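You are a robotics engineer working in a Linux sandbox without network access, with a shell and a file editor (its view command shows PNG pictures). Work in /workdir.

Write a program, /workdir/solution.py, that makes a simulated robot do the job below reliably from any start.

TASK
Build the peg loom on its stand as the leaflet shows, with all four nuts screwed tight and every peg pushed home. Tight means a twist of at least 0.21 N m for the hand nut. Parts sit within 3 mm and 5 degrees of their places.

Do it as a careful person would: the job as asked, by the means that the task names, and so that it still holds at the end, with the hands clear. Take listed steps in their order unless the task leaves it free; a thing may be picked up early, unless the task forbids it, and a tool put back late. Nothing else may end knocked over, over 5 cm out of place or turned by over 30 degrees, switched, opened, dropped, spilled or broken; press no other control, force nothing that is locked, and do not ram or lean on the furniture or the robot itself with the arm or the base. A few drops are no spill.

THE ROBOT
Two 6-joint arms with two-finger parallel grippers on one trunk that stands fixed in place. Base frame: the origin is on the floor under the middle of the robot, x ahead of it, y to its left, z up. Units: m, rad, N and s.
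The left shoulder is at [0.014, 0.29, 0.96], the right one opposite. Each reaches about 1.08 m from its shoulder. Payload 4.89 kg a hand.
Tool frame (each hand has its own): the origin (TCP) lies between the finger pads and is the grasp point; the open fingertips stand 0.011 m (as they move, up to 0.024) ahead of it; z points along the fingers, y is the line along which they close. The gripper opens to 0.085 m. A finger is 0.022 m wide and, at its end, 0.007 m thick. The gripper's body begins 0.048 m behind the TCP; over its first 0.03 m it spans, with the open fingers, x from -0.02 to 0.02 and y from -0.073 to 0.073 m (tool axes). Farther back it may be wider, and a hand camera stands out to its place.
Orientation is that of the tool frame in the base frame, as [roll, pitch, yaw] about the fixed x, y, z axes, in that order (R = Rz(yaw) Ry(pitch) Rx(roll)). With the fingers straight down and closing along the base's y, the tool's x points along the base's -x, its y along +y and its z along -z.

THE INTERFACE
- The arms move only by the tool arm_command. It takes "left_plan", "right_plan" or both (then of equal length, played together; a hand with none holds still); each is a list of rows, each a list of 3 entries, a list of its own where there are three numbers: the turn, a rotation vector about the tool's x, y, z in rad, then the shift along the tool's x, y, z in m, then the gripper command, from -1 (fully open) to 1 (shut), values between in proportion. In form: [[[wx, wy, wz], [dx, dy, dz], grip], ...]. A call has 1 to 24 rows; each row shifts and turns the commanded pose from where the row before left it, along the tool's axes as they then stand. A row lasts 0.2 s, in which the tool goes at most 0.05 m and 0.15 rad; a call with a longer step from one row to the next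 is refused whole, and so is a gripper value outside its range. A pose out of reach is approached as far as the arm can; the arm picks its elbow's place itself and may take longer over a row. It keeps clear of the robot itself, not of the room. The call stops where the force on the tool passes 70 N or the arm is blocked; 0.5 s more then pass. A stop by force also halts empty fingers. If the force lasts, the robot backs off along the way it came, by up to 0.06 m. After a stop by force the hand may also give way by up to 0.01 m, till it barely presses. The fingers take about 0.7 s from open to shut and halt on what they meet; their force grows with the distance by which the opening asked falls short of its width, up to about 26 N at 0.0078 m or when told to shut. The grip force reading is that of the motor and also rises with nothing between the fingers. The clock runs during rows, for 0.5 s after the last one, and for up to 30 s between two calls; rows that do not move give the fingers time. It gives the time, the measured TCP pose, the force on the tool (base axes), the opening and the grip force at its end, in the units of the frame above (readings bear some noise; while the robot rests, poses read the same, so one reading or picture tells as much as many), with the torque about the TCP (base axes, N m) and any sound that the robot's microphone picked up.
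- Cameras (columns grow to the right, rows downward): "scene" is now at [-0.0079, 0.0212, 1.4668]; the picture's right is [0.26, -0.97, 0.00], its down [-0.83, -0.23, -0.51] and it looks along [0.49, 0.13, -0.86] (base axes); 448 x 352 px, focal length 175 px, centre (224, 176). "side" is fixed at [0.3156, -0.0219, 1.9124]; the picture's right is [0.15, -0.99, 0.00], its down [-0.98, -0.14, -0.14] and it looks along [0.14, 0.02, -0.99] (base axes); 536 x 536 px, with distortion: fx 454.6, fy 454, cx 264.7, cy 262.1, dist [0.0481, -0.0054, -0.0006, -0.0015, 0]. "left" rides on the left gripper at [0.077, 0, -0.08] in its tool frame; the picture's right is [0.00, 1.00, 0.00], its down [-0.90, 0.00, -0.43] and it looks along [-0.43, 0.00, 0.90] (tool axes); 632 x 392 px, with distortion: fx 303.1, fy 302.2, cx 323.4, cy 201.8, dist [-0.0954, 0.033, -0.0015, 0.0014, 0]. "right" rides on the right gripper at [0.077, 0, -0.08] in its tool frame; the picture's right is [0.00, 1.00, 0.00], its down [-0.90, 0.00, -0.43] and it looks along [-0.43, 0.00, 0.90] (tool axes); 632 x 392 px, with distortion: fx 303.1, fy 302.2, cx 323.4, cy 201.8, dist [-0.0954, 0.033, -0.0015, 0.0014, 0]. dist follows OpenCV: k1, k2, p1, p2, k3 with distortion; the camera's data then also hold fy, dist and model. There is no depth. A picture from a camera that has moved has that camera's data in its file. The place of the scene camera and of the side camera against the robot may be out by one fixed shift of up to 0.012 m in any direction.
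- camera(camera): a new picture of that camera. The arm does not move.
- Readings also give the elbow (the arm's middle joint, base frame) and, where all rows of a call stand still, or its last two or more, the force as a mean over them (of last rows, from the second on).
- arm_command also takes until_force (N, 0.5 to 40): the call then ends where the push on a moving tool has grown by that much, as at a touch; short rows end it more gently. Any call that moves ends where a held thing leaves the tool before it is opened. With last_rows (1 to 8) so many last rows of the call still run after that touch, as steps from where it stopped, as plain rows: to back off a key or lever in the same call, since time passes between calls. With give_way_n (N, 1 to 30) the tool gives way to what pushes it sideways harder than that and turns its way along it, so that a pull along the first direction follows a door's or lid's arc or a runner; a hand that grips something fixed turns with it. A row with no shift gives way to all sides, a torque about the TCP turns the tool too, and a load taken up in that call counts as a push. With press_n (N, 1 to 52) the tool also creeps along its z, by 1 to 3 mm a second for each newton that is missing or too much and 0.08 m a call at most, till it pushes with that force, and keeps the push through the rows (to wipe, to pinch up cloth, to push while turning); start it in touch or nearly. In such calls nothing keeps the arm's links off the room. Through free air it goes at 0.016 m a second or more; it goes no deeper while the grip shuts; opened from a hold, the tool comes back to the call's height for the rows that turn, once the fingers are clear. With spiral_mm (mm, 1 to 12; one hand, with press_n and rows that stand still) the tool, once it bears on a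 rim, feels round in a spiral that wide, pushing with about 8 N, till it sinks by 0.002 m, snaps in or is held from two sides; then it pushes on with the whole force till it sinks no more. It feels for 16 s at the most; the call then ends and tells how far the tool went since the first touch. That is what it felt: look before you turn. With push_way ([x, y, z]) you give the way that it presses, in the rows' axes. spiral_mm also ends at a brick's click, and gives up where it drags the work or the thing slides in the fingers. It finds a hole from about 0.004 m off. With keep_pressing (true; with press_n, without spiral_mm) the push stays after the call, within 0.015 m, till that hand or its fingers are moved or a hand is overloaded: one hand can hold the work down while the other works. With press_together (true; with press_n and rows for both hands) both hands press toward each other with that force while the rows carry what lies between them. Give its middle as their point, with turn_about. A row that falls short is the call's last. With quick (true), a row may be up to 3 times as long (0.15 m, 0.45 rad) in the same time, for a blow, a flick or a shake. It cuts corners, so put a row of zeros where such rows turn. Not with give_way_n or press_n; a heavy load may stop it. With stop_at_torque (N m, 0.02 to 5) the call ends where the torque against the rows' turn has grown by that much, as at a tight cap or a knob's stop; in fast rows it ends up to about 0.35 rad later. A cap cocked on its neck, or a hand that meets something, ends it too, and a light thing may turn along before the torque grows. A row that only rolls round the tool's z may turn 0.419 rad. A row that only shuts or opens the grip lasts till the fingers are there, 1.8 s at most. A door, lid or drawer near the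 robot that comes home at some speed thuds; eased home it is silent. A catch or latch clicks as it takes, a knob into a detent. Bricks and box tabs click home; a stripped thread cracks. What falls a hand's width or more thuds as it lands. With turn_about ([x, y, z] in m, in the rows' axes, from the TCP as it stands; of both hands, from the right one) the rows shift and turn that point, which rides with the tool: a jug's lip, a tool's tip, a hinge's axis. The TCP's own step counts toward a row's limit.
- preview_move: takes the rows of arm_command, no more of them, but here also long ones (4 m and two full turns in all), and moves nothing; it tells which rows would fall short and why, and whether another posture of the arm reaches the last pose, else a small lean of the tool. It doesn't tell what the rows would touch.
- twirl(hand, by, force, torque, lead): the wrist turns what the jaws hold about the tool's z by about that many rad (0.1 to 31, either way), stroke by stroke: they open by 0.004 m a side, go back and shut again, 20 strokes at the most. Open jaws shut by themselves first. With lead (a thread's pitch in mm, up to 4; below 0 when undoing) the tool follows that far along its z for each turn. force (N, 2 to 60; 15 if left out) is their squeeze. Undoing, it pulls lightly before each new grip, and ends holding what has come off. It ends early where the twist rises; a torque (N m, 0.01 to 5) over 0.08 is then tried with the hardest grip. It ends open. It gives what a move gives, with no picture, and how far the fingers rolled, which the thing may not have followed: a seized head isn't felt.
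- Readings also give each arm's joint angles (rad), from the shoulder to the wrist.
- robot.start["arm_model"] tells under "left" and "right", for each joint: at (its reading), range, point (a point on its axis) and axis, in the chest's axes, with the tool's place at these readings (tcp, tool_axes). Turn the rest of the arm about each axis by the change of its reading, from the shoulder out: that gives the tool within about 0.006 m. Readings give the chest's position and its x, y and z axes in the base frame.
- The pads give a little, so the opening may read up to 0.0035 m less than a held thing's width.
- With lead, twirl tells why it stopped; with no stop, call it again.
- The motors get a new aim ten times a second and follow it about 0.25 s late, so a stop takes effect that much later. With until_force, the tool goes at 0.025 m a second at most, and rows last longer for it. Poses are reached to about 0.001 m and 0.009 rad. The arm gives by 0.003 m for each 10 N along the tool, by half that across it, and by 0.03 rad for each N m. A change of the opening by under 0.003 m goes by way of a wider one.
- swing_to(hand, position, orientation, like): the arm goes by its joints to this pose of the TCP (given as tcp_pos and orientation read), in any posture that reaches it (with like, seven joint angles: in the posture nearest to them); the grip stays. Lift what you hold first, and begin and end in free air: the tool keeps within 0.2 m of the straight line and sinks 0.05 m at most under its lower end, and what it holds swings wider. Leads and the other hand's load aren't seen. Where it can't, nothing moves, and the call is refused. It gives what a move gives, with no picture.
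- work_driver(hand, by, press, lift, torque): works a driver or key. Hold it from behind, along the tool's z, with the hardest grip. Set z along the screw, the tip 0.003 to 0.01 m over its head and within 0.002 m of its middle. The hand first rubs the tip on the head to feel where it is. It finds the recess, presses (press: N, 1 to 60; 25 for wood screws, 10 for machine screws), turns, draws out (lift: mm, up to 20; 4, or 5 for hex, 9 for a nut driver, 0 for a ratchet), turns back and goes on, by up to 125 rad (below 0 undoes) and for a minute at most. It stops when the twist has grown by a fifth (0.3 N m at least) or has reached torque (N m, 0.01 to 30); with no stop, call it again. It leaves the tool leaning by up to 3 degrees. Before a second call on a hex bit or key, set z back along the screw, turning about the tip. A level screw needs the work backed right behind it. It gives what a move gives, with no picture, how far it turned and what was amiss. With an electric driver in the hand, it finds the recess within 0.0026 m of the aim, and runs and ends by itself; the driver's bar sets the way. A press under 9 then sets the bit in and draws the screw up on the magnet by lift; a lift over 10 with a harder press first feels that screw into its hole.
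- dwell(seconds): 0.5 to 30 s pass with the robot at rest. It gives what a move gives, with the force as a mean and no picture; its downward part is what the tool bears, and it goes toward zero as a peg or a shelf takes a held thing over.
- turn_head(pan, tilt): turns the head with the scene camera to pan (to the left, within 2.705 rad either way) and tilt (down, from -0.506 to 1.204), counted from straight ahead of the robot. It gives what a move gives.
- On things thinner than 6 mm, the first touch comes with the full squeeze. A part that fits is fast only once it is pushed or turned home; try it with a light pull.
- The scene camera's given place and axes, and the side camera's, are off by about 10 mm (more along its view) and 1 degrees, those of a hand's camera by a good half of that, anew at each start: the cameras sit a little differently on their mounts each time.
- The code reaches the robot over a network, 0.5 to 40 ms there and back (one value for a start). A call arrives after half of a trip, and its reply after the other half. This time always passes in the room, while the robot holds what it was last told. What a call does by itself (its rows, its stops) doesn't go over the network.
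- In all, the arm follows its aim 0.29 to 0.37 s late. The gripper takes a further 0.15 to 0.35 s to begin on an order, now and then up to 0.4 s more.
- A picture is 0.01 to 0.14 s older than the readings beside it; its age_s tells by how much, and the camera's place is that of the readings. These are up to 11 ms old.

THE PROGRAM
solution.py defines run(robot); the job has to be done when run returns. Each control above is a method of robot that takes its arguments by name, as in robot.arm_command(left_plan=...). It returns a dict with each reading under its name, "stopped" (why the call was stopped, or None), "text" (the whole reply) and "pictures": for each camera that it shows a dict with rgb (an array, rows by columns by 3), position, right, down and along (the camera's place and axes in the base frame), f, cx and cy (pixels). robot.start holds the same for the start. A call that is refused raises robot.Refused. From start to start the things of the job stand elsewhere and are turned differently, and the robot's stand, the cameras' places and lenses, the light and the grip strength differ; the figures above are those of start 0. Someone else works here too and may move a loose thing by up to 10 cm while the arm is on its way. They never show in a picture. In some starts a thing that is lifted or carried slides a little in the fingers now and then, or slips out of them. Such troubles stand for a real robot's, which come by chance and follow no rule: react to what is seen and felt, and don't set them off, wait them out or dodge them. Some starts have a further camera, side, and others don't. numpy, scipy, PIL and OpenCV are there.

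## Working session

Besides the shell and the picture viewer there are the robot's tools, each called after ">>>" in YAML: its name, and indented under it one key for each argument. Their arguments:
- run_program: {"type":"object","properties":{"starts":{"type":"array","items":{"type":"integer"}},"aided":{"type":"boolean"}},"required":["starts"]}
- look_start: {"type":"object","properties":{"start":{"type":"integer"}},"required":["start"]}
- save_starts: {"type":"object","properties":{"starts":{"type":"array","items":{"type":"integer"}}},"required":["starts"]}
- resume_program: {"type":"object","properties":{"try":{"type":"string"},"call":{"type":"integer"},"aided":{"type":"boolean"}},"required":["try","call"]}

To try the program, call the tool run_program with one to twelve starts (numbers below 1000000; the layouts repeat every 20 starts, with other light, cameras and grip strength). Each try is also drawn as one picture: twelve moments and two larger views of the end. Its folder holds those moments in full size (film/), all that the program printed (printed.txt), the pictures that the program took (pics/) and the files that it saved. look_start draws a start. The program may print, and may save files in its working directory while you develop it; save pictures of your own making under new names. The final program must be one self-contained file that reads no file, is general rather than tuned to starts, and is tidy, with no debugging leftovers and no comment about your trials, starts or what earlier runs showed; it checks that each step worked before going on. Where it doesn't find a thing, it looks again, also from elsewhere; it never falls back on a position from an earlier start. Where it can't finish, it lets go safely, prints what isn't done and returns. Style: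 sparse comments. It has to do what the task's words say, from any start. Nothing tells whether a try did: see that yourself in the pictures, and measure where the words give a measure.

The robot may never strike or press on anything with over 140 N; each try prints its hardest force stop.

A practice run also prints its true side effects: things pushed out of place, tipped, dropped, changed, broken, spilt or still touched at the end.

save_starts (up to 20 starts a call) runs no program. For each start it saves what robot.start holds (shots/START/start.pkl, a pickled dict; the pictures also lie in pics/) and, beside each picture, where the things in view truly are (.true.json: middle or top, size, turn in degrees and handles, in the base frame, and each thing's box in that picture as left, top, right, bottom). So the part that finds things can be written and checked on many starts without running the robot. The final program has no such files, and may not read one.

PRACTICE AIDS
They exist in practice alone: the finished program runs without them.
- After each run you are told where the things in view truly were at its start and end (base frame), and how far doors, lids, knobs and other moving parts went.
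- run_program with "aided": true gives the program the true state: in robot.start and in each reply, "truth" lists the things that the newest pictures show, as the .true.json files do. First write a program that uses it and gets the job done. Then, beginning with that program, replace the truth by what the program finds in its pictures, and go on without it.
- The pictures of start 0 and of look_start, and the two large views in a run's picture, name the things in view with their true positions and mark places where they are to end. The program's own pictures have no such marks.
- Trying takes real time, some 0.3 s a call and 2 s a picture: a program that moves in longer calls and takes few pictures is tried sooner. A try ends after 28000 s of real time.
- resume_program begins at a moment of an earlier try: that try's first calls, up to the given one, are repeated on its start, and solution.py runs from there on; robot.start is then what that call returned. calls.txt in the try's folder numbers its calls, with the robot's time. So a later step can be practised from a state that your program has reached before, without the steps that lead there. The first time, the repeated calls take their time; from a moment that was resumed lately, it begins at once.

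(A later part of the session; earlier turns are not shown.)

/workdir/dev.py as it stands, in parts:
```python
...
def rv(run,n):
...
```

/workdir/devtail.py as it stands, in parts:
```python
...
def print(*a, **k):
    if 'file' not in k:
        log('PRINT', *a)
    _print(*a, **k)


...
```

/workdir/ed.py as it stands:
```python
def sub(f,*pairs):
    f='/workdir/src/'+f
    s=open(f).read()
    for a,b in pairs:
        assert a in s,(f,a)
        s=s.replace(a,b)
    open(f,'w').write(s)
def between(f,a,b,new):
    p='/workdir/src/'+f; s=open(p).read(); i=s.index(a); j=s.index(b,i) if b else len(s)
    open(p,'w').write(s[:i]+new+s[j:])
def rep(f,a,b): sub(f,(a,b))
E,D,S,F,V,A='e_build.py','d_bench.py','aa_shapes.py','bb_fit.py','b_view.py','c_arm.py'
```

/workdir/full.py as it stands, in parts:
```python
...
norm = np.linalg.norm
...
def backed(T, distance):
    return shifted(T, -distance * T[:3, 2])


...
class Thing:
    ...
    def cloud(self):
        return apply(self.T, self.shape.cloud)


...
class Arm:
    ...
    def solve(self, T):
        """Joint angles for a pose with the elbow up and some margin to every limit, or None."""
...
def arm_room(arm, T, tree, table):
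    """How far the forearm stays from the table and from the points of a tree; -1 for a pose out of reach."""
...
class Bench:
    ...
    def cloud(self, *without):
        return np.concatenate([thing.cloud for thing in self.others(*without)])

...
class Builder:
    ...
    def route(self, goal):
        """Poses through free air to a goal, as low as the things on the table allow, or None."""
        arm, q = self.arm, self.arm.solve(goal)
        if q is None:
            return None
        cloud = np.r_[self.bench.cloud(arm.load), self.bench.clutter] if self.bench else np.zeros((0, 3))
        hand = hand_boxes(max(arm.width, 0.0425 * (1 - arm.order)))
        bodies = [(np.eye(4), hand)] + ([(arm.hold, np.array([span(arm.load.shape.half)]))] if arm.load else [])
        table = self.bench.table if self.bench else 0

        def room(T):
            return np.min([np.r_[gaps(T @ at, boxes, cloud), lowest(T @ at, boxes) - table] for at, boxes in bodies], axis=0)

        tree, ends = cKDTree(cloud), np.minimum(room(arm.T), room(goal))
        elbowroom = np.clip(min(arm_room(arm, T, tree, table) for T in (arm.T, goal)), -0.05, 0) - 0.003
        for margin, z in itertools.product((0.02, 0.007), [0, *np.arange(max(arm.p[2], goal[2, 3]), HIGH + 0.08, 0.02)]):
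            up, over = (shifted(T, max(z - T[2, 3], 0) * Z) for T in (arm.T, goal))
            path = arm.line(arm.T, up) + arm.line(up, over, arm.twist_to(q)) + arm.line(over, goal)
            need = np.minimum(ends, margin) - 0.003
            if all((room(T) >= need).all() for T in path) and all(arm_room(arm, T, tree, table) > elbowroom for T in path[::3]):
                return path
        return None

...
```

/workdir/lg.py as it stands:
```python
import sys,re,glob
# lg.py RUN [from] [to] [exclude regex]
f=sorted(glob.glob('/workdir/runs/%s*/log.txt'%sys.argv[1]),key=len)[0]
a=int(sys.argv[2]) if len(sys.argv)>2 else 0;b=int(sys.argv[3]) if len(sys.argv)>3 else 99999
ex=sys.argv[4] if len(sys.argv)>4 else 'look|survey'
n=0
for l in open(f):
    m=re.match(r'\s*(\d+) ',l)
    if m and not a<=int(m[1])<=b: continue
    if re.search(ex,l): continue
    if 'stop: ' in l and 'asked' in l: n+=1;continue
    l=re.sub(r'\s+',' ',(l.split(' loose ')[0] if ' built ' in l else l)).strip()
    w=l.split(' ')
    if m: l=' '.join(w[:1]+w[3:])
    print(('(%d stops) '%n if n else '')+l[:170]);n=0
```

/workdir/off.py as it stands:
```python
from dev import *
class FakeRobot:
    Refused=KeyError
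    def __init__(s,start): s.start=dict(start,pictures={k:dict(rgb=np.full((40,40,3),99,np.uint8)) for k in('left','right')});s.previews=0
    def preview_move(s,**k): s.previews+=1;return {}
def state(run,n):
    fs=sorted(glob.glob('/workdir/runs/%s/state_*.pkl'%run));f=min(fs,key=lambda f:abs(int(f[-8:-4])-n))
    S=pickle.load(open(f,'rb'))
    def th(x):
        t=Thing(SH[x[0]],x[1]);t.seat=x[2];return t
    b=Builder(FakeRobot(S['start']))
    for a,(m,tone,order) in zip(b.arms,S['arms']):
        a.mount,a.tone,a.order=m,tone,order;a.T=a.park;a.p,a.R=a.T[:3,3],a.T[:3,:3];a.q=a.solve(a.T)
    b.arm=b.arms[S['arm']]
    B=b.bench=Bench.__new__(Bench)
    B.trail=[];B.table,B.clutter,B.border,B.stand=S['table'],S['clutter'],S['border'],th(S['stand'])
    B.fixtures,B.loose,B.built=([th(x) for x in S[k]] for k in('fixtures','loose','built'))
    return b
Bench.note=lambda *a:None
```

>>> run_program:
  starts: [90,91,92,93,94,95,96,97,99]
  aided: true

```text
start 90: the program ran to its end; ended at 1232 s after 593 calls; force stops 0; side effects: none; picture: runs/040_start90/film.png
truly, at the start (base frame, m): loom stand middle [0.47, 0.134, 0.773], turned -90.0 degrees; notched rail middle [0.44, 0.282, 0.749], turned 0.0 degrees; peg bar middle [0.385, 0.343, 0.749], turned 6.0 degrees; lease rod middle [0.286, 0.127, 0.758], turned -87.0 degrees; warp peg middle [0.396, -0.168, 0.76], turned -48.0 degrees; warp peg middle [0.414, -0.021, 0.76], turned 157.0 degrees; warp peg middle [0.286, -0.102, 0.76], turned 56.0 degrees; warp peg middle [0.678, -0.042, 0.76], turned 157.0 degrees; warp peg middle [0.421, -0.074, 0.76], turned 16.0 degrees; notched rail middle [0.396, 0.428, 0.749], turned 0.0 degrees; peg bar middle [0.462, 0.507, 0.749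], turned -16.0 degrees; lease rod middle [0.33, 0.129, 0.758], turned -87.0 degrees; warp peg middle [0.509, -0.019, 0.76], turned 54.0 degrees; warp peg middle [0.362, -0.211, 0.76], turned 137.0 degrees; warp peg middle [0.377, -0.043, 0.76], turned -96.0 degrees; warp peg middle [0.564, -0.02, 0.76], turned -178.0 degrees
truly, at the end (base frame, m): loom stand middle [0.47, 0.131, 0.773], turned -90.0 degrees; notched rail middle [0.469, 0.231, 0.769], turned 0.0 degrees; peg bar middle [0.552, 0.132, 0.787], turned -90.0 degrees; lease rod middle [0.444, 0.132, 0.775], turned -90.0 degrees; warp peg middle [0.396, -0.168, 0.76], turned -48.0 degrees; warp peg middle [0.369, 0.332, 0.76], turned -175.0 degrees; warp peg middle [0.286, -0.102, 0.76], turned 56.0 degrees; warp peg middle [0.552, 0.101, 0.802], turned 172.0 degrees; warp peg middle [0.421, -0.074, 0.76], turned 16.0 degrees; notched rail middle [0.47, 0.032, 0.769], turned 0.0 degrees; peg bar middle [0.388, 0.131, 0.787], turned -90.0 degrees; lease rod middle [0.496, 0.129, 0.775], turned -90.0 degrees; warp peg middle [0.553, 0.07, 0.802], turned 161.0 degrees; warp peg middle [0.362, -0.211, 0.76], turned 137.0 degrees; warp peg middle [0.377, -0.043, 0.76], turned -96.0 degrees; warp peg middle [0.552, 0.132, 0.802], turned -150.0 degrees
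trying again: the fingers met something beside the rail
trying again: injected
trying again: injected
not done: 3 x nut not tight

start 91: the program ran to its end; ended at 1184 s after 536 calls; force stops 0; side effects: none; picture: runs/040_start91/film.png
truly, at the start (base frame, m): loom stand middle [0.565, 0.244, 0.773], turned -88.0 degrees; notched rail middle [0.471, 0.434, 0.749], turned 2.0 degrees; peg bar middle [0.458, 0.485, 0.749], turned 0.0 degrees; lease rod middle [0.323, 0.255, 0.758], turned -91.0 degrees; warp peg middle [0.496, -0.112, 0.76], turned -161.0 degrees; warp peg middle [0.335, 0.103, 0.76], turned -94.0 degrees; warp peg middle [0.641, 0.057, 0.76], turned 173.0 degrees; warp peg middle [0.496, 0.089, 0.76], turned -8.0 degrees; warp peg middle [0.484, 0.058, 0.76], turned -176.0 degrees; notched rail middle [0.543, 0.544, 0.749], turned 1.0 degrees; peg bar middle [0.562, 0.639, 0.749], turned -22.0 degrees; lease rod middle [0.367, 0.254, 0.758], turned -91.0 degrees; warp peg middle [0.672, -0.119, 0.76], turned -12.0 degrees; warp peg middle [0.48, -0.068, 0.76], turned -108.0 degrees; warp peg middle [0.371, 0.066, 0.76], turned 71.0 degrees; warp peg middle [0.716, 0.002, 0.76], turned 168.0 degrees
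truly, at the end (base frame, m): loom stand middle [0.568, 0.247, 0.773], turned -89.0 degrees; notched rail middle [0.568, 0.348, 0.769], turned 1.0 degrees; peg bar middle [0.65, 0.249, 0.787], turned -89.0 degrees; lease rod middle [0.542, 0.248, 0.775], turned -89.0 degrees; warp peg middle [0.496, -0.112, 0.76], turned -161.0 degrees; warp peg middle [0.335, 0.103, 0.76], turned -94.0 degrees; warp peg middle [0.651, 0.187, 0.802], turned -156.0 degrees; warp peg middle [0.66, 0.527, 0.746], turned -63.0 degrees; warp peg middle [0.484, 0.058, 0.76], turned -176.0 degrees; notched rail middle [0.569, 0.148, 0.769], turned 1.0 degrees; peg bar middle [0.487, 0.247, 0.787], turned -89.0 degrees; lease rod middle [0.594, 0.248, 0.775], turned -89.0 degrees; warp peg middle [0.672, -0.119, 0.76], turned -12.0 degrees; warp peg middle [0.48, -0.068, 0.76], turned -108.0 degrees; warp peg middle [0.371, 0.066, 0.76], turned 71.0 degrees; warp peg middle [0.651, 0.218, 0.802], turned -96.0 degrees
trying again: injected
trying again: injected
not done: 3 x nut not tight

start 92: the program ran to its end; ended at 1612 s after 798 calls; force stops 0; side effects: none; picture: runs/040_start92/film.png
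truly, at the start (base frame, m): loom stand middle [0.492, 0.11, 0.773], turned -90.0 degrees; notched rail middle [0.438, 0.285, 0.749], turned -171.0 degrees; peg bar middle [0.469, 0.351, 0.749], turned -179.0 degrees; lease rod middle [0.289, 0.115, 0.758], turned -98.0 degrees; warp peg middle [0.675, -0.1, 0.76], turned -138.0 degrees; warp peg middle [0.33, -0.152, 0.76], turned 87.0 degrees; warp peg middle [0.398, -0.247, 0.76], turned 14.0 degrees; warp peg middle [0.296, -0.163, 0.76], turned -97.0 degrees; warp peg middle [0.432, -0.242, 0.76], turned -19.0 degrees; notched rail middle [0.44, 0.4, 0.749], turned 0.0 degrees; peg bar middle [0.553, 0.474, 0.749], turned 165.0 degrees; lease rod middle [0.333, 0.109, 0.758], turned -98.0 degrees; warp peg middle [0.349, -0.042, 0.76], turned -113.0 degrees; warp peg middle [0.394, -0.118, 0.76], turned -160.0 degrees; warp peg middle [0.304, -0.205, 0.76], turned -77.0 degrees; warp peg middle [0.671, -0.272, 0.76], turned 19.0 degrees
truly, at the end (base frame, m): loom stand middle [0.491, 0.111, 0.773], turned -90.0 degrees; notched rail middle [0.489, 0.212, 0.769], turned -180.0 degrees; peg bar middle [0.573, 0.113, 0.787], turned 90.0 degrees; lease rod middle [0.289, 0.115, 0.758], turned -98.0 degrees; warp peg middle [0.675, -0.1, 0.76], turned -138.0 degrees; warp peg middle [0.33, -0.152, 0.76], turned 87.0 degrees; warp peg middle [0.398, -0.247, 0.76], turned 14.0 degrees; warp peg middle [0.296, -0.163, 0.76], turned -97.0 degrees; warp peg middle [0.432, -0.242, 0.76], turned -19.0 degrees; notched rail middle [0.492, 0.012, 0.769], turned 0.0 degrees; peg bar middle [0.408, 0.111, 0.787], turned 90.0 degrees; lease rod middle [0.333, 0.109, 0.758], turned -98.0 degrees; warp peg middle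 [0.349, -0.042, 0.76], turned -113.0 degrees; warp peg middle [0.394, -0.118, 0.76], turned -160.0 degrees; warp peg middle [0.304, -0.205, 0.76], turned -77.0 degrees; warp peg middle [0.671, -0.272, 0.76], turned 19.0 degrees
trying again: injected
trying again: injected
trying again: injected
not done: 1 x nut not tight

start 93: the program ran to its end; ended at 1090 s after 564 calls; force stops 0; side effects: none; picture: runs/040_start93/film.png
truly, at the start (base frame, m): loom stand middle [0.43, 0.19, 0.773], turned -90.0 degrees; notched rail middle [0.311, 0.367, 0.749], turned 178.0 degrees; peg bar middle [0.345, 0.435, 0.749], turned -4.0 degrees; lease rod middle [0.223, 0.208, 0.758], turned -89.0 degrees; warp peg middle [0.55, -0.047, 0.76], turned -126.0 degrees; warp peg middle [0.222, 0.025, 0.76], turned -94.0 degrees; warp peg middle [0.289, -0.177, 0.76], turned -81.0 degrees; warp peg middle [0.396, -0.11, 0.76], turned -74.0 degrees; warp peg middle [0.254, 0.049, 0.76], turned 157.0 degrees; notched rail middle [0.418, 0.503, 0.749], turned -2.0 degrees; peg bar middle [0.344, 0.577, 0.749], turned -11.0 degrees; lease rod middle [0.267, 0.209, 0.758], turned -89.0 degrees; warp peg middle [0.344, -0.12, 0.76], turned -103.0 degrees; warp peg middle [0.552, 0.043, 0.76], turned -137.0 degrees; warp peg middle [0.251, -0.075, 0.76], turned -35.0 degrees; warp peg middle [0.382, -0.02, 0.76], turned -129.0 degrees
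truly, at the end (base frame, m): loom stand middle [0.431, 0.191, 0.773], turned -91.0 degrees; notched rail middle [0.432, 0.291, 0.769], turned 180.0 degrees; peg bar middle [0.513, 0.191, 0.787], turned -90.0 degrees; lease rod middle [0.405, 0.191, 0.775], turned -91.0 degrees; warp peg middle [0.513, 0.16, 0.802], turned -105.0 degrees; warp peg middle [0.514, 0.253, 0.802], turned -49.0 degrees; warp peg middle [0.289, -0.177, 0.76], turned -81.0 degrees; warp peg middle [0.349, 0.13, 0.802], turned -43.0 degrees; warp peg middle [0.513, 0.222, 0.802], turned -170.0 degrees; notched rail middle [0.429, 0.092, 0.769], turned -1.0 degrees; peg bar middle [0.349, 0.191, 0.787], turned -91.0 degrees; lease rod middle [0.456, 0.19, 0.775], turned -91.0 degrees; warp peg middle [0.344, -0.12, 0.76], turned -103.0 degrees; warp peg middle [0.513, 0.129, 0.802], turned -128.0 degrees; warp peg middle [0.349, 0.161, 0.802], turned -5.0 degrees; warp peg middle [0.513, 0.191, 0.802], turned -100.0 degrees
trying again: the fingers met something beside the rail
trying again: injected
not done: 3 x nut not tight

start 94: the program ran to its end; ended at 1802 s after 935 calls; force stops 0; side effects: none; picture: runs/040_start94/film.png
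truly, at the start (base frame, m): loom stand middle [0.447, 0.213, 0.773], turned -91.0 degrees; notched rail middle [0.396, 0.372, 0.749], turned -3.0 degrees; peg bar middle [0.469, 0.456, 0.749], turned -15.0 degrees; lease rod middle [0.222, 0.175, 0.758], turned -91.0 degrees; warp peg middle [0.58, 0.101, 0.76], turned 22.0 degrees; warp peg middle [0.38, 0.056, 0.76], turned -58.0 degrees; warp peg middle [0.618, -0.071, 0.76], turned 152.0 degrees; warp peg middle [0.38, -0.043, 0.76], turned 172.0 degrees; warp peg middle [0.245, 0.026, 0.76], turned 71.0 degrees; notched rail middle [0.424, 0.553, 0.749], turned 2.0 degrees; peg bar middle [0.448, 0.615, 0.749], turned 6.0 degrees; lease rod middle [0.266, 0.175, 0.758], turned -91.0 degrees; warp peg middle [0.323, -0.055, 0.76], turned 153.0 degrees; warp peg middle [0.488, -0.18, 0.746], turned 161.0 degrees; warp peg middle [0.36, 0.008, 0.76], turned 73.0 degrees; warp peg middle [0.283, -0.108, 0.76], turned 69.0 degrees
truly, at the end (base frame, m): loom stand middle [0.449, 0.215, 0.773], turned -92.0 degrees; notched rail middle [0.452, 0.315, 0.769], turned -2.0 degrees; peg bar middle [0.53, 0.212, 0.787], turned -92.0 degrees; lease rod middle [0.423, 0.215, 0.775], turned -92.0 degrees; warp peg middle [0.528, 0.15, 0.802], turned -26.0 degrees; warp peg middle [0.529, 0.181, 0.802], turned -29.0 degrees; warp peg middle [0.532, 0.274, 0.802], turned 159.0 degrees; warp peg middle [0.531, 0.243, 0.802], turned -164.0 degrees; warp peg middle [0.365, 0.156, 0.802], turned 86.0 degrees; notched rail middle [0.447, 0.115, 0.769], turned -2.0 degrees; peg bar middle [0.367, 0.218, 0.787], turned -92.0 degrees; lease rod middle [0.475, 0.214, 0.775], turned -92.0 degrees; warp peg middle [0.366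, 0.187, 0.802], turned 174.0 degrees; warp peg middle [0.369, 0.279, 0.802], turned -167.0 degrees; warp peg middle [0.53, 0.212, 0.802], turned 100.0 degrees; warp peg middle [0.367, 0.218, 0.802], turned 99.0 degrees
the loom is built

start 95: the program ran to its end; ended at 1621 s after 810 calls; force stops 0; side effects: none; picture: runs/040_start95/film.png
truly, at the start (base frame, m): loom stand middle [0.737, 0.058, 0.773], turned -141.0 degrees; notched rail middle [0.791, 0.245, 0.749], turned -44.0 degrees; peg bar middle [0.88, 0.237, 0.749], turned -47.0 degrees; lease rod middle [0.562, 0.17, 0.758], turned -133.0 degrees; warp peg middle [0.381, -0.124, 0.76], turned -69.0 degrees; warp peg middle [0.463, -0.221, 0.76], turned -47.0 degrees; warp peg middle [0.626, -0.284, 0.76], turned 59.0 degrees; warp peg middle [0.497, -0.043, 0.76], turned -135.0 degrees; warp peg middle [0.372, 0.013, 0.76], turned 133.0 degrees; notched rail middle [0.882, 0.318, 0.749], turned -46.0 degrees; peg bar middle [1.017, 0.324, 0.749], turned 151.0 degrees; lease rod middle [0.595, 0.14, 0.758], turned -133.0 degrees; warp peg middle [0.546, 0.007, 0.76], turned 2.0 degrees; warp peg middle [0.635, -0.177, 0.76], turned -49.0 degrees; warp peg middle [0.468, 0.0, 0.76], turned -8.0 degrees; warp peg middle [0.445, 0.139, 0.76], turned 104.0 degrees
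truly, at the end (base frame, m): loom stand middle [0.738, 0.059, 0.773], turned -141.0 degrees; notched rail middle [0.817, 0.122, 0.769], turned -51.0 degrees; peg bar middle [0.79, -0.006, 0.787], turned -141.0 degrees; lease rod middle [0.722, 0.078, 0.775], turned -141.0 degrees; warp peg middle [0.687, 0.122, 0.802], turned -46.0 degrees; warp peg middle [0.735, 0.161, 0.802], turned -30.0 degrees; warp peg middle [0.711, 0.141, 0.802], turned 87.0 degrees; warp peg middle [0.814, 0.014, 0.802], turned -142.0 degrees; warp peg middle [0.662, 0.102, 0.802], turned 159.0 degrees; notched rail middle [0.661, -0.004, 0.769], turned -51.0 degrees; peg bar middle [0.687, 0.122, 0.787], turned -141.0 degrees; lease rod middle [0.754, 0.039, 0.775], turned -141.0 degrees; warp peg middle [0.765, -0.025, 0.802], turned -20.0 degrees; warp peg middle [0.741, -0.045, 0.802], turned -31.0 degrees; warp peg middle [0.838, 0.033, 0.802], turned -24.0 degrees; warp peg middle [0.638, 0.083, 0.802], turned 62.0 degrees
the loom is built

start 96: the program ran to its end; ended at 1188 s after 565 calls; force stops 0; side effects: none; picture: runs/040_start96/film.png
truly, at the start (base frame, m): loom stand middle [0.435, 0.217, 0.773], turned -91.0 degrees; notched rail middle [0.369, 0.373, 0.749], turned -176.0 degrees; peg bar middle [0.442, 0.44, 0.749], turned -2.0 degrees; lease rod middle [0.239, 0.205, 0.758], turned -84.0 degrees; warp peg middle [0.57, 0.043, 0.76], turned -65.0 degrees; warp peg middle [0.357, -0.142, 0.76], turned -24.0 degrees; warp peg middle [0.542, 0.001, 0.76], turned -74.0 degrees; warp peg middle [0.621, -0.133, 0.76], turned 179.0 degrees; warp peg middle [0.216, -0.005, 0.76], turned -79.0 degrees; notched rail middle [0.34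, 0.522, 0.749], turned -8.0 degrees; peg bar middle [0.468, 0.594, 0.749], turned 3.0 degrees; lease rod middle [0.282, 0.21, 0.758], turned -84.0 degrees; warp peg middle [0.574, 0.134, 0.76], turned 19.0 degrees; warp peg middle [0.589, -0.118, 0.76], turned 80.0 degrees; warp peg middle [0.256, -0.167, 0.76], turned 96.0 degrees; warp peg middle [0.528, -0.051, 0.76], turned -84.0 degrees
truly, at the end (base frame, m): loom stand middle [0.434, 0.216, 0.773], turned -91.0 degrees; notched rail middle [0.436, 0.317, 0.769], turned 180.0 degrees; peg bar middle [0.517, 0.215, 0.787], turned -91.0 degrees; lease rod middle [0.409, 0.218, 0.775], turned -90.0 degrees; warp peg middle [0.516, 0.153, 0.802], turned -37.0 degrees; warp peg middle [0.357, -0.142, 0.76], turned -24.0 degrees; warp peg middle [0.434, 0.275, 0.776], turned -52.0 degrees; warp peg middle [0.621, -0.133, 0.76], turned 179.0 degrees; warp peg middle [0.216, -0.005, 0.76], turned -79.0 degrees; notched rail middle [0.434, 0.117, 0.769], turned 180.0 degrees; peg bar middle [0.352, 0.218, 0.787], turned -91.0 degrees; lease rod middle [0.461, 0.216, 0.775], turned -90.0 degrees; warp peg middle [0.517, 0.215, 0.802], turned 43.0 degrees; warp peg middle [0.589, -0.118, 0.76], turned 80.0 degrees; warp peg middle [0.256, -0.167, 0.76], turned 96.0 degrees; warp peg middle [0.516, 0.184, 0.802], turned -27.0 degrees
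trying again: the rail has slipped out
trying again: injected
trying again: injected
not done: 3 x nut not tight

start 97: the program ran to its end; ended at 1722 s after 865 calls; force stops 0; side effects: none; picture: runs/040_start97/film.png
truly, at the start (base frame, m): loom stand middle [0.702, 0.087, 0.773], turned -133.0 degrees; notched rail middle [0.77, 0.265, 0.749], turned -58.0 degrees; peg bar middle [0.797, 0.341, 0.749], turned -45.0 degrees; lease rod middle [0.559, 0.219, 0.758], turned -135.0 degrees; warp peg middle [0.676, -0.263, 0.76], turned 99.0 degrees; warp peg middle [0.429, -0.009, 0.76], turned 57.0 degrees; warp peg middle [0.635, -0.11, 0.76], turned -130.0 degrees; warp peg middle [0.628, -0.148, 0.76], turned 103.0 degrees; warp peg middle [0.408, 0.02, 0.76], turned -165.0 degrees; notched rail middle [0.897, 0.329, 0.749], turned -45.0 degrees; peg bar middle [0.99, 0.332, 0.749], turned -58.0 degrees; lease rod middle [0.59, 0.188, 0.758], turned -135.0 degrees; warp peg middle [0.476, 0.084, 0.76], turned 36.0 degrees; warp peg middle [0.644, -0.297, 0.76], turned -168.0 degrees; warp peg middle [0.722, -0.094, 0.76], turned -17.0 degrees; warp peg middle [0.451, 0.043, 0.76], turned -172.0 degrees
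truly, at the end (base frame, m): loom stand middle [0.702, 0.087, 0.773], turned -134.0 degrees; notched rail middle [0.772, 0.159, 0.769], turned -44.0 degrees; peg bar middle [0.762, 0.031, 0.787], turned -134.0 degrees; lease rod middle [0.683, 0.105, 0.775], turned -134.0 degrees; warp peg middle [0.665, 0.167, 0.802], turned 124.0 degrees; warp peg middle [0.622, 0.122, 0.802], turned 90.0 degrees; warp peg middle [0.761, 0.031, 0.802], turned -62.0 degrees; warp peg middle [0.783, 0.054, 0.802], turned 133.0 degrees; warp peg middle [0.644, 0.144, 0.802], turned -139.0 degrees; notched rail middle [0.633, 0.015, 0.769], turned -44.0 degrees; peg bar middle [0.644, 0.144, 0.787], turned -134.0 degrees; lease rod middle [0.721, 0.069, 0.775], turned -134.0 degrees; warp peg middle [0.804, 0.076, 0.802], turned 51.0 degrees; warp peg middle [0.687, 0.189, 0.802], turned -73.0 degrees; warp peg middle [0.74, 0.009, 0.802], turned 32.0 degrees; warp peg middle [0.601, 0.1, 0.802], turned -165.0 degrees
trying again: the fingers met something beside the rail
while withdrawing: no free way for the right arm
the loom is built

start 99: the program ran to its end; ended at 1670 s after 889 calls; force stops 0; side effects: none; picture: runs/040_start99/film.png
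truly, at the start (base frame, m): loom stand middle [0.513, 0.128, 0.773], turned -93.0 degrees; notched rail middle [0.44, 0.282, 0.749], turned 0.0 degrees; peg bar middle [0.478, 0.337, 0.749], turned -1.0 degrees; lease rod middle [0.313, 0.112, 0.758], turned -81.0 degrees; warp peg middle [0.592, -0.09, 0.76], turned -66.0 degrees; warp peg middle [0.44, -0.256, 0.76], turned 148.0 degrees; warp peg middle [0.35, -0.036, 0.76], turned -147.0 degrees; warp peg middle [0.615, -0.257, 0.76], turned -171.0 degrees; warp peg middle [0.582, -0.038, 0.76], turned -92.0 degrees; notched rail middle [0.475, 0.41, 0.749], turned -8.0 degrees; peg bar middle [0.471, 0.474, 0.749], turned -3.0 degrees; lease rod middle [0.356, 0.119, 0.758], turned -81.0 degrees; warp peg middle [0.453, -0.028, 0.76], turned -7.0 degrees; warp peg middle [0.658, -0.126, 0.76], turned 1.0 degrees; warp peg middle [0.436, -0.105, 0.76], turned 114.0 degrees; warp peg middle [0.67, -0.078, 0.76], turned -107.0 degrees
truly, at the end (base frame, m): loom stand middle [0.516, 0.13, 0.773], turned -95.0 degrees; notched rail middle [0.524, 0.229, 0.769], turned -5.0 degrees; peg bar middle [0.597, 0.123, 0.787], turned -95.0 degrees; lease rod middle [0.489, 0.132, 0.775], turned -95.0 degrees; warp peg middle [0.594, 0.091, 0.802], turned -58.0 degrees; warp peg middle [0.437, 0.169, 0.802], turned -179.0 degrees; warp peg middle [0.429, 0.076, 0.802], turned -111.0 degrees; warp peg middle [0.44, 0.2, 0.802], turned 154.0 degrees; warp peg middle [0.591, 0.061, 0.802], turned -76.0 degrees; notched rail middle [0.506, 0.031, 0.769], turned -5.0 degrees; peg bar middle [0.435, 0.138, 0.787], turned -95.0 degrees; lease rod middle [0.541, 0.127, 0.775], turned -95.0 degrees; warp peg middle [0.597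, 0.123, 0.802], turned 3.0 degrees; warp peg middle [0.434, 0.138, 0.802], turned 5.0 degrees; warp peg middle [0.432, 0.107, 0.802], turned 126.0 degrees; warp peg middle [0.602, 0.184, 0.802], turned -75.0 degrees
trying again: the nut was not caught squarely
the loom is built
```

```bash
cd /workdir; sort -k4 -n mon.txt | tail -1; tail -25 runs/040_start97/log.txt | cut -c1-200; for s in 90 93 97; do echo == $s; grep -n -B8 -A3 "met something" runs/040_start$s/log.txt | grep -v "seat " | head -16 | cut -c1-200; done; echo; grep -B8 -A12 "! take the nut" runs/040_start99/log.txt | cut -c1-200
```

```text
Mem:            3987         394        3593          13         245        3592
 831 1657 2588    look right 100
 838 1670 2600    width  [12.8]
 839 1672 2601    lift  [-0.3 -0.1 -0.7]
 841 1676 2608    look right 101
 841 1676 2609    hold q0.39 m0.50 n33 [ 0.    0.01 -1.41  0.  ]
 841 1676 2609    loom w0.70 q0.71 m0.89 n1031 [ 0.13 -0.04  1.53]
 841 1676 2609    guide q0.49 m0.89 n117 [ 0.19 -0.13 -4.17]
 844 1682 2614    above  [-0.42  0.01 -2.65 -3.15  2.19]
 847 1688 2630    insert  [-0.42 -0.29 -0.1  -1.8  -3.6   9.4 ]
 848 1690 2635    harder  [-0.2 -2.9 -2.  13.1]
 855 1700 2651    look right 102
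 855 1700 2651    loom w0.70 q0.73 m0.50 n1077 [-0.1   0.26  0.4 ]
 855 1700 2651    seated q0.70 m0.50 n32 [0.77 0.05 0.  ]
 855 1700 2651 audit 
 855 1700 2651 survey 
 857 1705 2655    look right 103
 859 1711 2660    look right 104
 861 1714 2663    look right 105
 861 1714 2664    loom w0.76 q0.83 m0.50 n3206 [ 0.09 -0.03 -1.75]
 861 1714 2666    audit  [93.14 94.03 71.43 66.15 66.97 68.42 66.2  68.22 68.37 69.   65.66 73.27]
 861 1714 2666 withdraw 
 861 1714 2666 free_hand 
 865 1722 2673 PRINT while withdrawing: no free way for the right arm
 865 1722 2673 PRINT the loom is built
 865 1722 2673 end
== 90
32-  49  118  415 install rail [  0. 100.] built 0 loose ba ba ra ra ro ro nu nu nu nu pe pe pe pe pe pe pe pe pe pe 
33-  49  118  415 take left rail at [440.06 282.17 749.14] slack 0.008
34-  52  157  436    look left 21
35-  56  165  442    stop: stopped in row 3 (left hand): the force on the tool changed by as much as was asked; the commanded pose now lies on the row's line, as far along as th {'until_force': 5}
36:  56  165  442  ! take the fingers met something beside the rail
37:  56  165  442  ! install the fingers met something beside the rail
38:  56  165  442 PRINT trying again: the fingers met something beside the rail
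39-  56  165  442 free_hand 
40-  58  168  444 search 
41-  58  168  444 survey 
== 93
46-  75  189  448    harder  [ 0.24 -1.3   1.3  11.6 ]
47-  82  199  460    look left 23
48-  82  199  460    loom w0.68 q0.87 m0.50 n428 [ 0.25 -0.23  0.49]
49-  82  199  460    seated q0.96 m0.96 n221 [0.14 0.33 0.  ]
50-  82  199  460 install rail [   0. -100.] built 1 loose ba ba ra ro ro nu nu nu nu pe pe pe pe pe pe pe pe pe pe 
51-  82  199  460 take left rail at [418.23 503.11 748.96] slack 0.014
52-  84  203  464    look left 24
53-  86  207  467    stop: stopped in row 5 (left hand): the force on the tool changed by as much as was asked; the commanded pose now lies on the row's line, as far along as th {'until_force': 5}
54:  86  207  467  ! take the fingers met something beside the rail
55:  86  207  467  ! install the fingers met something beside the rail
56:  86  207  467 PRINT trying again: the fingers met something beside the rail
57-  86  207  467 free_hand 
58-  88  211  470 search 
59-  88  211  470 survey 
== 97
52-  68  196  445    harder  [-0.2 -1.5  0.5 12.2]
53-  75  206  458    look left 23
54-  75  206  458    loom w0.61 q0.85 m0.50 n362 [-0.14  0.54  3.65]
55-  75  206  458    seated q0.93 m0.95 n196 [-0.3  -1.14  0.  ]
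56-  75  206  458 install rail [   0. -100.] built 1 loose ba ba ra ro ro nu nu nu nu pe pe pe pe pe pe pe pe pe pe 
57-  75  206  459 take left rail at [897.36 329.2  749.32] slack 0.014
58-  77  210  463    look left 24
59-  80  215  468    stop: stopped in row 5 (left hand): the force on the tool changed by as much as was asked; the commanded pose now lies on the row's line, as far along as th {'until_force': 5}
60:  80  215  468  ! take the fingers met something beside the rail
61:  80  215  468  ! install the fingers met something beside the rail
62:  80  215  468 PRINT trying again: the fingers met something beside the rail
63-  80  215  468 free_hand 
64-  82  219  471 search 
65-  82  219  471 survey 

 154  336  601    harder  [ 0.1 -4.2  1.7 14.9]
 160  345  610    look left 32
 160  345  610    loom w0.79 q0.91 m0.84 n708 [-0.43  0.07 -0.54]
 160  345  610    seated q0.91 m0.97 n257 [0.9  0.55 0.  ]
 160  345  610 install nut [ 82. 100.] built 4 loose ro ro nu nu nu nu pe pe pe pe pe pe pe pe pe pe 
 161  345  611 take left nut at [283.01 -87.24 748.72] slack 0.014
 163  350  614    look left 33
 168  359  620    width  [0.]
 168  359  620  ! take the nut was not caught squarely
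 168  359  620  ! install the nut was not caught squarely
 168  359  620 PRINT trying again: the nut was not caught squarely
 168  359  620 free_hand 
 170  362  622 search 
 170  362  622 survey 
 173  368  627    look left 34
 176  372  631    look left 35
 179  378  635    look left 36
 179  378  635 update 
 179  378  637    seat nut q0.13 m0.28 n90 [ 0.89 -1.41  0.  ]
 179  378  642 survey 
 181  387  647    look left 37
```

View /workdir/runs/040_start97/film.png

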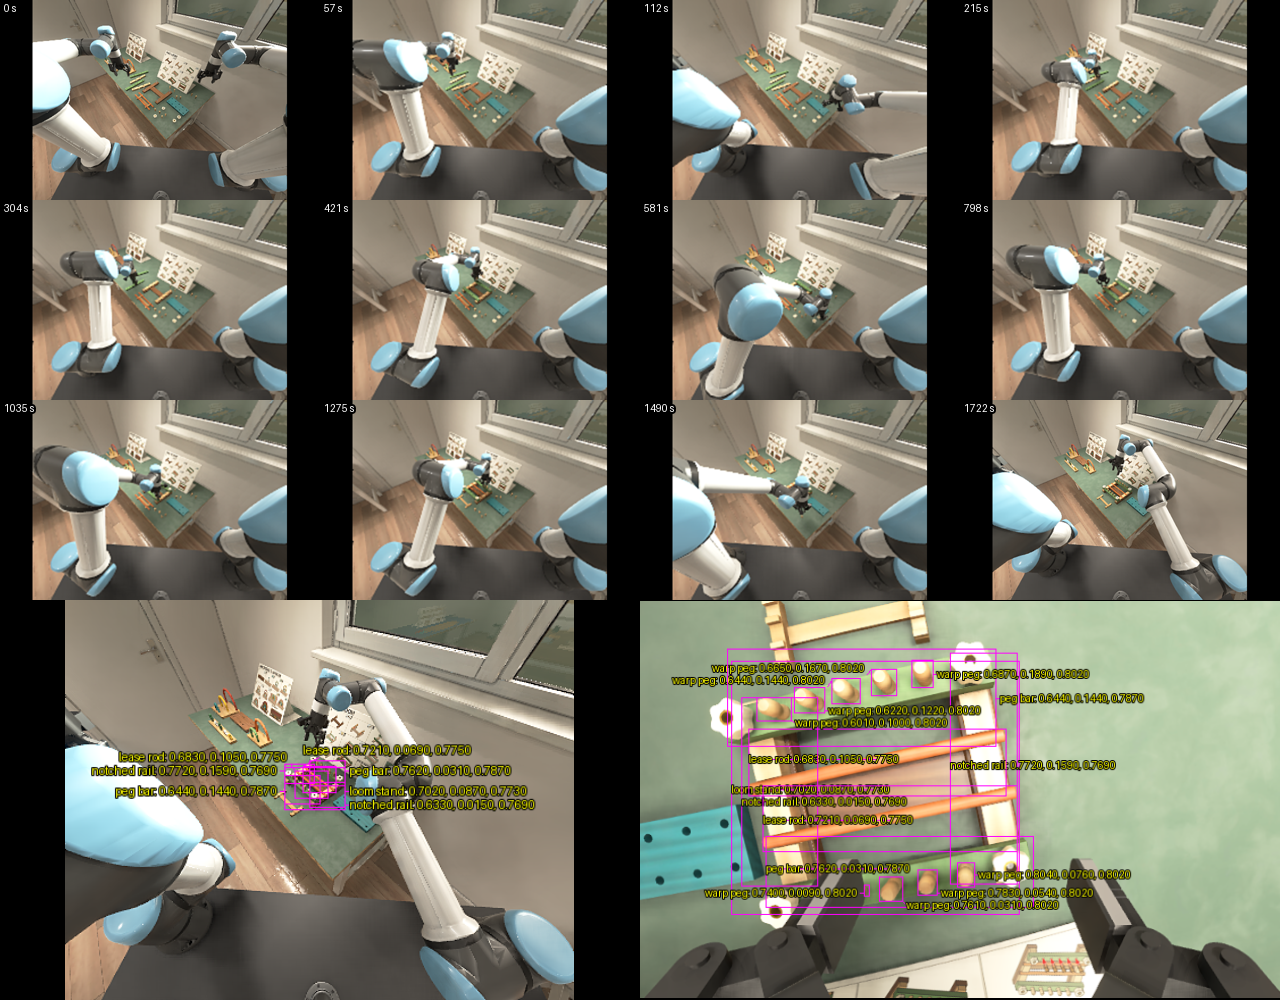

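```bash
cd /workdir && cat > t47.py <<'EOF'
from off import *
b=state('040_start97',900);v,things,_=rv('040_start97',861);arm=b.arm=b.arms[1]
tree=cKDTree(np.r_[b.bench.cloud(),b.bench.clutter])
for d in (0,0.045,0.09,0.135):
    T=backed(v.hand,d);q=arm.solve(T);print(d,T[:3,3],T[:3,2],q,arm_room(arm,T,tree,b.bench.table))
    arm.T=T;arm.p,arm.R=T[:3,3],T[:3,:3]
    if q is not None: arm.q=q
    print('  route',b.route(arm.park) is not None)
print(arm.limits)
EOF
python t47.py; grep -c "no free way" runs/0[34]*/log.txt | grep -v ":0"
```

```text
0 [0.7799 0.1161 0.897 ] [-0.1999  0.2855 -0.9373] [0.3969 1.2101 0.305  1.4362 1.2233 1.3473] 0.05960912692483089
  route True
0.045 [0.7889 0.1033 0.9392] [-0.1999  0.2855 -0.9373] None -1
  route False
0.09 [0.7979 0.0904 0.9814] [-0.1999  0.2855 -0.9373] None -1
  route False
0.135 [0.8069 0.0776 1.0235] [-0.1999  0.2855 -0.9373] None -1
  route False
[[-2.9671  2.9671]
 [-1.6581  1.9548]
 [ 0.0349  2.8623]
 [-1.1519  4.7648]
 [-2.9671  2.9671]
 [-3.0543  3.0543]]
runs/036_start3/log.txt:44
runs/036_start33/log.txt:44
runs/037_start73/log.txt:4
runs/040_start97/log.txt:1
```

```bash
cd /workdir && python - <<'EOF'
from ed import *
rep(E,'''        elbowroom = np.clip(min(arm_room(arm, T, tree, table) for T in (arm.T, goal)), -0.05, 0) - 0.003
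''','''        elbowroom = np.clip(min(arm_room(arm, T, tree, table) for T in (arm.T, goal)), -0.05, 0) - 0.003
        # An arm that has ended up too stretched or too near a limit needs some way to get out of that.
        grace = 0.15 * (arm.solve(arm.T) is None)
''')
rep(E,'''            if all((room(T) >= need).all() for T in path) and all(arm_room(arm, T, tree, table) > elbowroom for T in path[::3]):
''','''            checked = (T for T in path[::3] if norm(T[:3, 3] - arm.p) >= grace)
            if all((room(T) >= need).all() for T in path) and all(arm_room(arm, T, tree, table) > elbowroom for T in checked):
''')
EOF
python t47.py | head -8; grep -B6 -m1 "no free way" runs/037_start73/log.txt runs/036_start3/log.txt runs/036_start33/log.txt | cut -c1-180;  for s in 90 91; do echo == $s; python lg.py 040_start$s 200 2000 'look|survey|update|loom w0.[4-9]|above|guide|hold|insert|harder| ! (install|rescue|extract|take)|width \[|astray\?|free_hand|seat |stroke|snug|lift|first turn|asked|seated' | cut -c1-170; done
```

```text
0 [0.7799 0.1161 0.897 ] [-0.1999  0.2855 -0.9373] [0.3969 1.2101 0.305  1.4362 1.2233 1.3473] 0.05960912692483089
  route True
0.045 [0.7889 0.1033 0.9392] [-0.1999  0.2855 -0.9373] None -1
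  route True
0.09 [0.7979 0.0904 0.9814] [-0.1999  0.2855 -0.9373] None -1
  route True
0.135 [0.8069 0.0776 1.0235] [-0.1999  0.2855 -0.9373] None -1
  route True
runs/037_start73/log.txt-  58  111  311 relay 
runs/037_start73/log.txt- 265  111  404 take left rail at [311.47 366.84 748.62] slack 0.014
runs/037_start73/log.txt- 269  172  411    look left 21
runs/037_start73/log.txt- 274  181  417    width  [25.8]
runs/037_start73/log.txt- 275  183  419    lift  [-0.7  1.5  0.3]
runs/037_start73/log.txt- 275  183  419 set_down 
runs/037_start73/log.txt: 275  183  422  ! set_down no free way for the left arm
--
runs/036_start3/log.txt- 345  655 1022 set_down 
runs/036_start3/log.txt- 348  662 1030    stop: stopped in row 9 (left hand): the force on the tool changed by as much as was asked; the commanded pose now lies on the row's line, 
runs/036_start3/log.txt- 350  666 1033 install bar [-82.   0.] built 3 loose ro ro nu nu nu nu pe pe pe pe pe pe pe pe pe pe ba* 
runs/036_start3/log.txt- 353  666 1034 overturn 
runs/036_start3/log.txt- 353  666 1034 take left bar at [728.51 517.39 749.61] slack 0.014
runs/036_start3/log.txt- 356  674 1043    look left 56
runs/036_start3/log.txt: 356  674 1044  ! take no free way for the left arm
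--
runs/036_start33/log.txt- 121  248  524 set_down 
runs/036_start33/log.txt- 124  256  539    stop: stopped in row 9 (left hand): the force on the tool changed by as much as was asked; the commanded pose now lies on the row's line,
runs/036_start33/log.txt- 126  259  544 install rail [   0. -100.] built 1 loose ba ba ro ro nu nu nu nu pe pe pe pe pe pe pe pe pe pe ra* 
runs/036_start33/log.txt- 128  259  544 overturn 
runs/036_start33/log.txt- 128  259  544 take left rail at [529.51 464.64 749.15] slack 0.014
runs/036_start33/log.txt- 130  263  549    look left 29
runs/036_start33/log.txt: 130  263  550  ! take no free way for the left arm
== 90
206 width [30.8]
276 install rod [26. 0.] built 5
278 take left rod at [330.17 128.66 758.14] slack 0.014
289 width [12.]
307 install rod [-26. 0.] built 6
308 take left rod at [286.04 126.39 758.14] slack 0.014
315 width [11.7]
331 install peg [ 82. -62.] built 7
331 take left peg at [564.31 -20.45 759.64] slack 0.014
339 width [12.9]
341 DROPPED peg [475.1 161.4 832.1]
342 PRINT trying again: injected
343 set_down
349 search
366 astray [ 0.55 477.31 158.13 781.56]
383 astray [ 0.72 475.1 161.31 777.97]
383 install peg [ 82. -62.] built 7
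383 rescue
383 extract
395 rough width [12.9 12.85]
397 set_down
403 search
409 install peg [ 82. -62.] built 7
409 take left peg at [509.13 -18.79 759.64] slack 0.014
418 width [12.8]
436 install peg [ 82. -31.] built 8
436 take left peg at [414.56 -20.88 759.64] slack 0.014
446 width [12.8]
448 DROPPED peg [464. 94.4 847.4]
449 PRINT trying again: injected
450 set_down
463 search
483 astray [ 0.59 464.13 94.75 777.55]
500 astray [ 0.75 464.46 94.33 778.44]
500 install peg [ 82. -31.] built 8
500 rescue
500 extract
508 rough width [12.9 13.19]
510 set_down
517 search
532 install peg [ 82. -31.] built 8
532 take left peg at [680.07 -42.4 759.64] slack 0.014
540 width [13.]
559 install peg [82. 0.] built 9
559 take left peg at [467.49 332.44 759.64] slack 0.014
567 width [12.9]
582 audit
588 audit [91.17 93.9 60.87 68.24 69.7 ]
588 withdraw
593 PRINT not done: 3 x nut not tight
593 end
== 91
242 install rod [26. 0.] built 5
243 take left rod at [366.98 254.3 757.65] slack 0.014
250 width [12.]
265 install rod [-26. 0.] built 6
266 take left rod at [322.85 254.54 757.65] slack 0.014
274 width [11.5]
288 install peg [ 82. -62.] built 7
288 take left peg at [653.78 89.36 759.15] slack 0.014
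295 width [12.6]
297 DROPPED peg [560.2 342.6 844.4]
298 PRINT trying again: injected
299 set_down
305 search
321 astray [ 0.63 559.11 342.31 795.55]
337 astray [ 0.71 559.93 343.14 796.78]
337 install peg [ 82. -62.] built 7
337 rescue
337 extract
345 rough width [12.9 12.83]
347 set_down
354 search
360 install peg [ 82. -62.] built 7
360 take left peg at [640.78 57.55 759.15] slack 0.014
368 width [12.9]
384 install peg [ 82. -31.] built 8
384 take left peg at [496.49 89.16 759.15] slack 0.014
400 width [12.9]
402 DROPPED peg [612.9 265.4 844. ]
403 PRINT trying again: injected
404 set_down
409 search
415 install peg [ 82. -31.] built 8
415 rescue
415 uncover
415 slide
415 take left bar at [647.01 246.94 786.65] slack 0.014
421 width [27.8]
422 slid [587.84 304.53 739.65 -0.3 -2.8 0.3 ]
423 slid [510.54 303.53 739.65 3.1 1.2 1. ]
427 search
433 install peg [ 82. -31.] built 8
433 rescue
433 extract
443 rough width [12.7 13. ]
445 set_down
451 search
457 install peg [ 82. -31.] built 8
457 slide
457 take left bar at [592.75 305.57 786.65] slack 0.014
466 width [27.9]
467 slid [586.51 304.57 739.65 -4.9 0.3 3.3 ]
468 slid [568.61 245.17 739.65 2. 4.3 0.1 ]
476 install peg [ 82. -31.] built 8
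476 take left peg at [716.59 1.48 759.15] slack 0.014
485 width [12.6]
501 install peg [82. 0.] built 9
501 take left peg at [564.87 470.95 759.15] slack 0.014
510 width [13.]
525 audit
531 audit [87.16 91.05 70.15 69.35 67.16]
531 withdraw
536 PRINT not done: 3 x nut not tight
536 end
```

```bash
cd /workdir && F='look|survey|update|loom w0.[4-9]|above|guide|hold|insert|harder| ! (install|rescue|extract|take)|width \[|astray\?|free_hand|seat |stroke|snug|lift|first turn|asked|seated|set_down|width'; python lg.py 040_start92 150 2000 "$F" | cut -c1-150; echo; python lg.py 040_start93 420 2000 "$F" | cut -c1-150; echo;  python lg.py 040_start96 50 130 "$F" | cut -c1-150;  python lg.py 040_start96 320 2000 "$F" | cut -c1-150
```

```text
157 search
167 astray [0.]
183 astray [0.]
183 install nut [ 82. 100.] built 4
183 take left nut at [ 602.19 -132.87 749.03] slack 0.014
208 tighten
208 take left nut at [573.97 209.83 811.74] slack 0.014
273 install nut [ 82. -100.] built 5
273 take left nut at [ 420.73 -177.57 749.03] slack 0.014
281 DROPPED nut [496.6 150.7 839.3]
282 PRINT trying again: injected
292 search
308 astray [ 0.84 497.29 151. 765.34]
308 install nut [ 82. -100.] built 5
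308 rescue
308 extract
322 search
332 astray [0.]
342 astray [0.]
342 install nut [ 82. -100.] built 5
343 take left nut at [280.56 -83.53 749.03] slack 0.014
368 tighten
368 take left nut at [573.48 9.19 811.68] slack 0.014
429 install nut [-82. 100.] built 6
429 take left nut at [491.84 335.27 749.03] slack 0.014
437 DROPPED nut [536.4 80.2 839.7]
438 PRINT trying again: injected
444 search
454 astray [0.]
464 astray [0.]
464 install nut [-82. 100.] built 6
464 rescue
464 uncover
464 slide
464 take left bar at [573.97 109.19 787.03] slack 0.014
473 slid [550.07 108.25 740.03 -2.9 -0.3 0.5 ]
474 slid [493.97 109.25 740.03 3.7 0.1 0.7 ]
479 search
489 astray [0.]
499 astray [0.]
499 install nut [-82. 100.] built 6
499 rescue
499 uncover
499 slide
499 take left bar at [576.07 109.75 787.03] slack 0.014
507 slid [528.77 109.09 740.03 -5.9 0.6 3.8 ]
508 slid [473.27 110.49 740.03 4.9 -0.2 0.7 ]
513 search
523 astray [0.]
534 astray [0.]
534 install nut [-82. 100.] built 6
534 rescue
534 uncover
534 slide
578 take left bar at [555.11 110.48 787.03] slack 0.014
587 slid [497.51 421.85 740.03 0.4 -4.6 0.4 ]
588 slid [378.91 424.05 740.03 2.4 0.4 1.3 ]
593 search
603 astray [0.]
617 astray [0.]
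617 install nut [-82. 100.] built 6
617 rescue
617 extract
631 search
641 astray [0.]
655 astray [0.]
655 install nut [-82. 100.] built 6
655 slide
688 take left bar at [460.73 424.25 787.03] slack 0.014
696 slid [496.13 420.57 740.03 -4.5 0.5 0.2 ]
697 slid [474.13 111.77 740.03 0.8 5. 0.8 ]
698 slid [527.23 108.17 740.03 -4.2 -0.4 0.2 ]
699 slid [496.83 109.77 740.03 3.6 0.2 -0.8 ]
700 slid [548.13 108.17 740.03 -2.4 0.3 -2.3 ]
701 slid [492.53 109.67 740.03 1.6 -0.6 -0.8 ]
707 install nut [-82. 100.] built 6
707 take left nut at [702.46 448.52 749.03] slack 0.014
716 loom w0.39 q0.52 m0.78 n484 [-0.7 0.02 -1.32]
727 tighten
727 take left nut at [408.47 210.53 811.62] slack 0.014
787 audit
793 audit []
793 withdraw
798 PRINT not done: 1 x nut not tight
798 end

437 install peg [-82. -62.] built 12
439 take left peg at [250.78 -76.07 759.46] slack 0.014
448 DROPPED peg [443.3 191.3 845.5]
449 PRINT trying again: injected
455 search
475 astray [ 0.73 443.23 191.03 785.05]
475 install peg [-82. -62.] built 12
475 rescue
475 extract
489 search
496 install peg [-82. -62.] built 12
498 take left peg at [ 395.93 -110.83 759.46] slack 0.014
519 install peg [-82. -31.] built 13
520 take left peg at [455.8 390.46 759.46] slack 0.014
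551 audit
559 audit [87.43 88.17 64.79 69.47 66.67 65.28 69.9 76.62 68. ]
559 withdraw
564 PRINT not done: 3 x nut not tight
564 end

53 install rail [ 0. 100.] built 0
54 take left rail at [369.37 372.86 748.73] slack 0.014
78 install rail [ 0. -100.] built 1
79 take left rail at [340.8 522.66 748.73] slack 0.014
87 stop: stopped in row 5 (left hand): the held thing left the tool; the commanded pose is now the measured one {}
87 PRINT trying again: the rail has slipped out
89 search
106 install rail [ 0. -100.] built 1
110 overturn
110 take left rail at [336.96 498.46 752.73] slack 0.014
123 search
324 install rod [-26. 0.] built 6
325 take left rod at [238.37 205.53 757.73] slack 0.014
347 install peg [ 82. -62.] built 7
347 take left peg at [574.88 134.15 759.23] slack 0.014
359 DROPPED peg [425.4 215.1 834. ]
360 PRINT trying again: injected
366 search
385 astray [ 0.59 425.95 214.98 774. ]
404 astray [ 0.74 425.38 215.21 778.1 ]
404 install peg [ 82. -62.] built 7
404 rescue
404 extract
418 search
426 install peg [ 82. -62.] built 7
426 take left peg at [571.01 42.55 759.23] slack 0.014
450 install peg [ 82. -31.] built 8
450 take left peg at [543.09 -0.22 759.23] slack 0.014
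460 DROPPED peg [434.4 275.8 855.4]
461 PRINT trying again: injected
468 search
489 astray [ 0.52 435.08 274.68 777.82]
508 astray [ 0.63 434.99 275.01 778.09]
508 install peg [ 82. -31.] built 8
508 take left peg at [527.67 -50.76 759.23] slack 0.014
530 install peg [82. 0.] built 9
530 take left peg at [435.66 417.68 759.23] slack 0.014
552 audit
560 audit [86.8 88.08 67.12 68.06 70.15]
560 withdraw
565 PRINT not done: 3 x nut not tight
565 end
```

```bash
cd /workdir && for s in 94 95 97 99; do echo == $s; grep -E "snug" runs/040_start$s/log.txt | cut -c16-200 | sed 's/  */ /g'; grep -cE "spiral|swivel" runs/040_start$s/log.txt; done; sort -k4 -n mon.txt | tail -3; wc -l mon.txt; tail -2 mon.txt
```

```text
== 94
 snug [ 8. 4. 9. 2. 6. 4. 11. 10. 14. 9. 22. 23. 31. 28. 38.]
 snug [ 3. 5. 3. 4. 6. 6. 8. 3. 16. 27. 21. 31. 32. 38.]
 snug [ 8. 7. 5. 3. 8. 12. 3. 1. 15. 21. 20. 25. 30. 22. 48.]
 snug [-2. -3. 1. 4. 9. 6. 10. 7. 15. 16. 24. 12. 22. 29. 30. 24. 20. 16. 15. 9.]
2
== 95
 snug [ 4. 3. 5. 5. 6. 5. 10. 15. 12. 16. 25. 19. 28. 38. 49.]
 snug [ 2. 1. 7. 7. 5. 8. 6. 14. 17. 12. 23. 26. 35. 30.]
 snug [ 3. 2. 2. 5. 3. 5. 7. 12. 15. 21. 24. 32. 32. 37.]
 snug [-1. 0. 5. 3. -2. 6. 8. 5. 12. 12. 19. 23. 23. 33. 42.]
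0
== 97
 snug [ 0. 5. 8. 6. 7. 4. 3. 11. 14. 17. 22. 26. 31. 38.]
 snug [ 3. 7. 6. 5. 4. 8. 12. 13. 19. 14. 17. 32. 40. 37.]
 snug [ 2. 1. 6. 5. 8. 5. 5. 5. 13. 14. 18. 19. 23. 29. 40.]
 snug [ 2. 2. 2. 2. 7. 5. 5. 8. 12. 17. 19. 13. 26. 29. 43.]
2
== 99
 snug [ 1. 4. 1. 4. 8. 7. 9. 7. 11. 11. 24. 25. 33. 30. 41.]
 snug [ 1. 1. 2. 4. 1. 8. 4. 13. 15. 18. 21. 27. 19. 38. 38.]
 snug [ 3. 2. 3. 5. 4. 5. 8. 10. 20. 6. 23. 1. 19. 27. 22. 20. 50.]
 snug [ 3. 4. -2. 7. 5. 4. 7. 12. 16. 7. 29. 32. 20. 48.]
0
Mem:            3987         376        3521          13         330        3610
Mem:            3987         388        3569          13         281        3598
Mem:            3987         394        3593          13         245        3592
311 mon.txt
07:12:49 Mem: 3987 415 3317 13 506 3571
07:13:09 Mem: 3987 404 3148 13 686 3583
```

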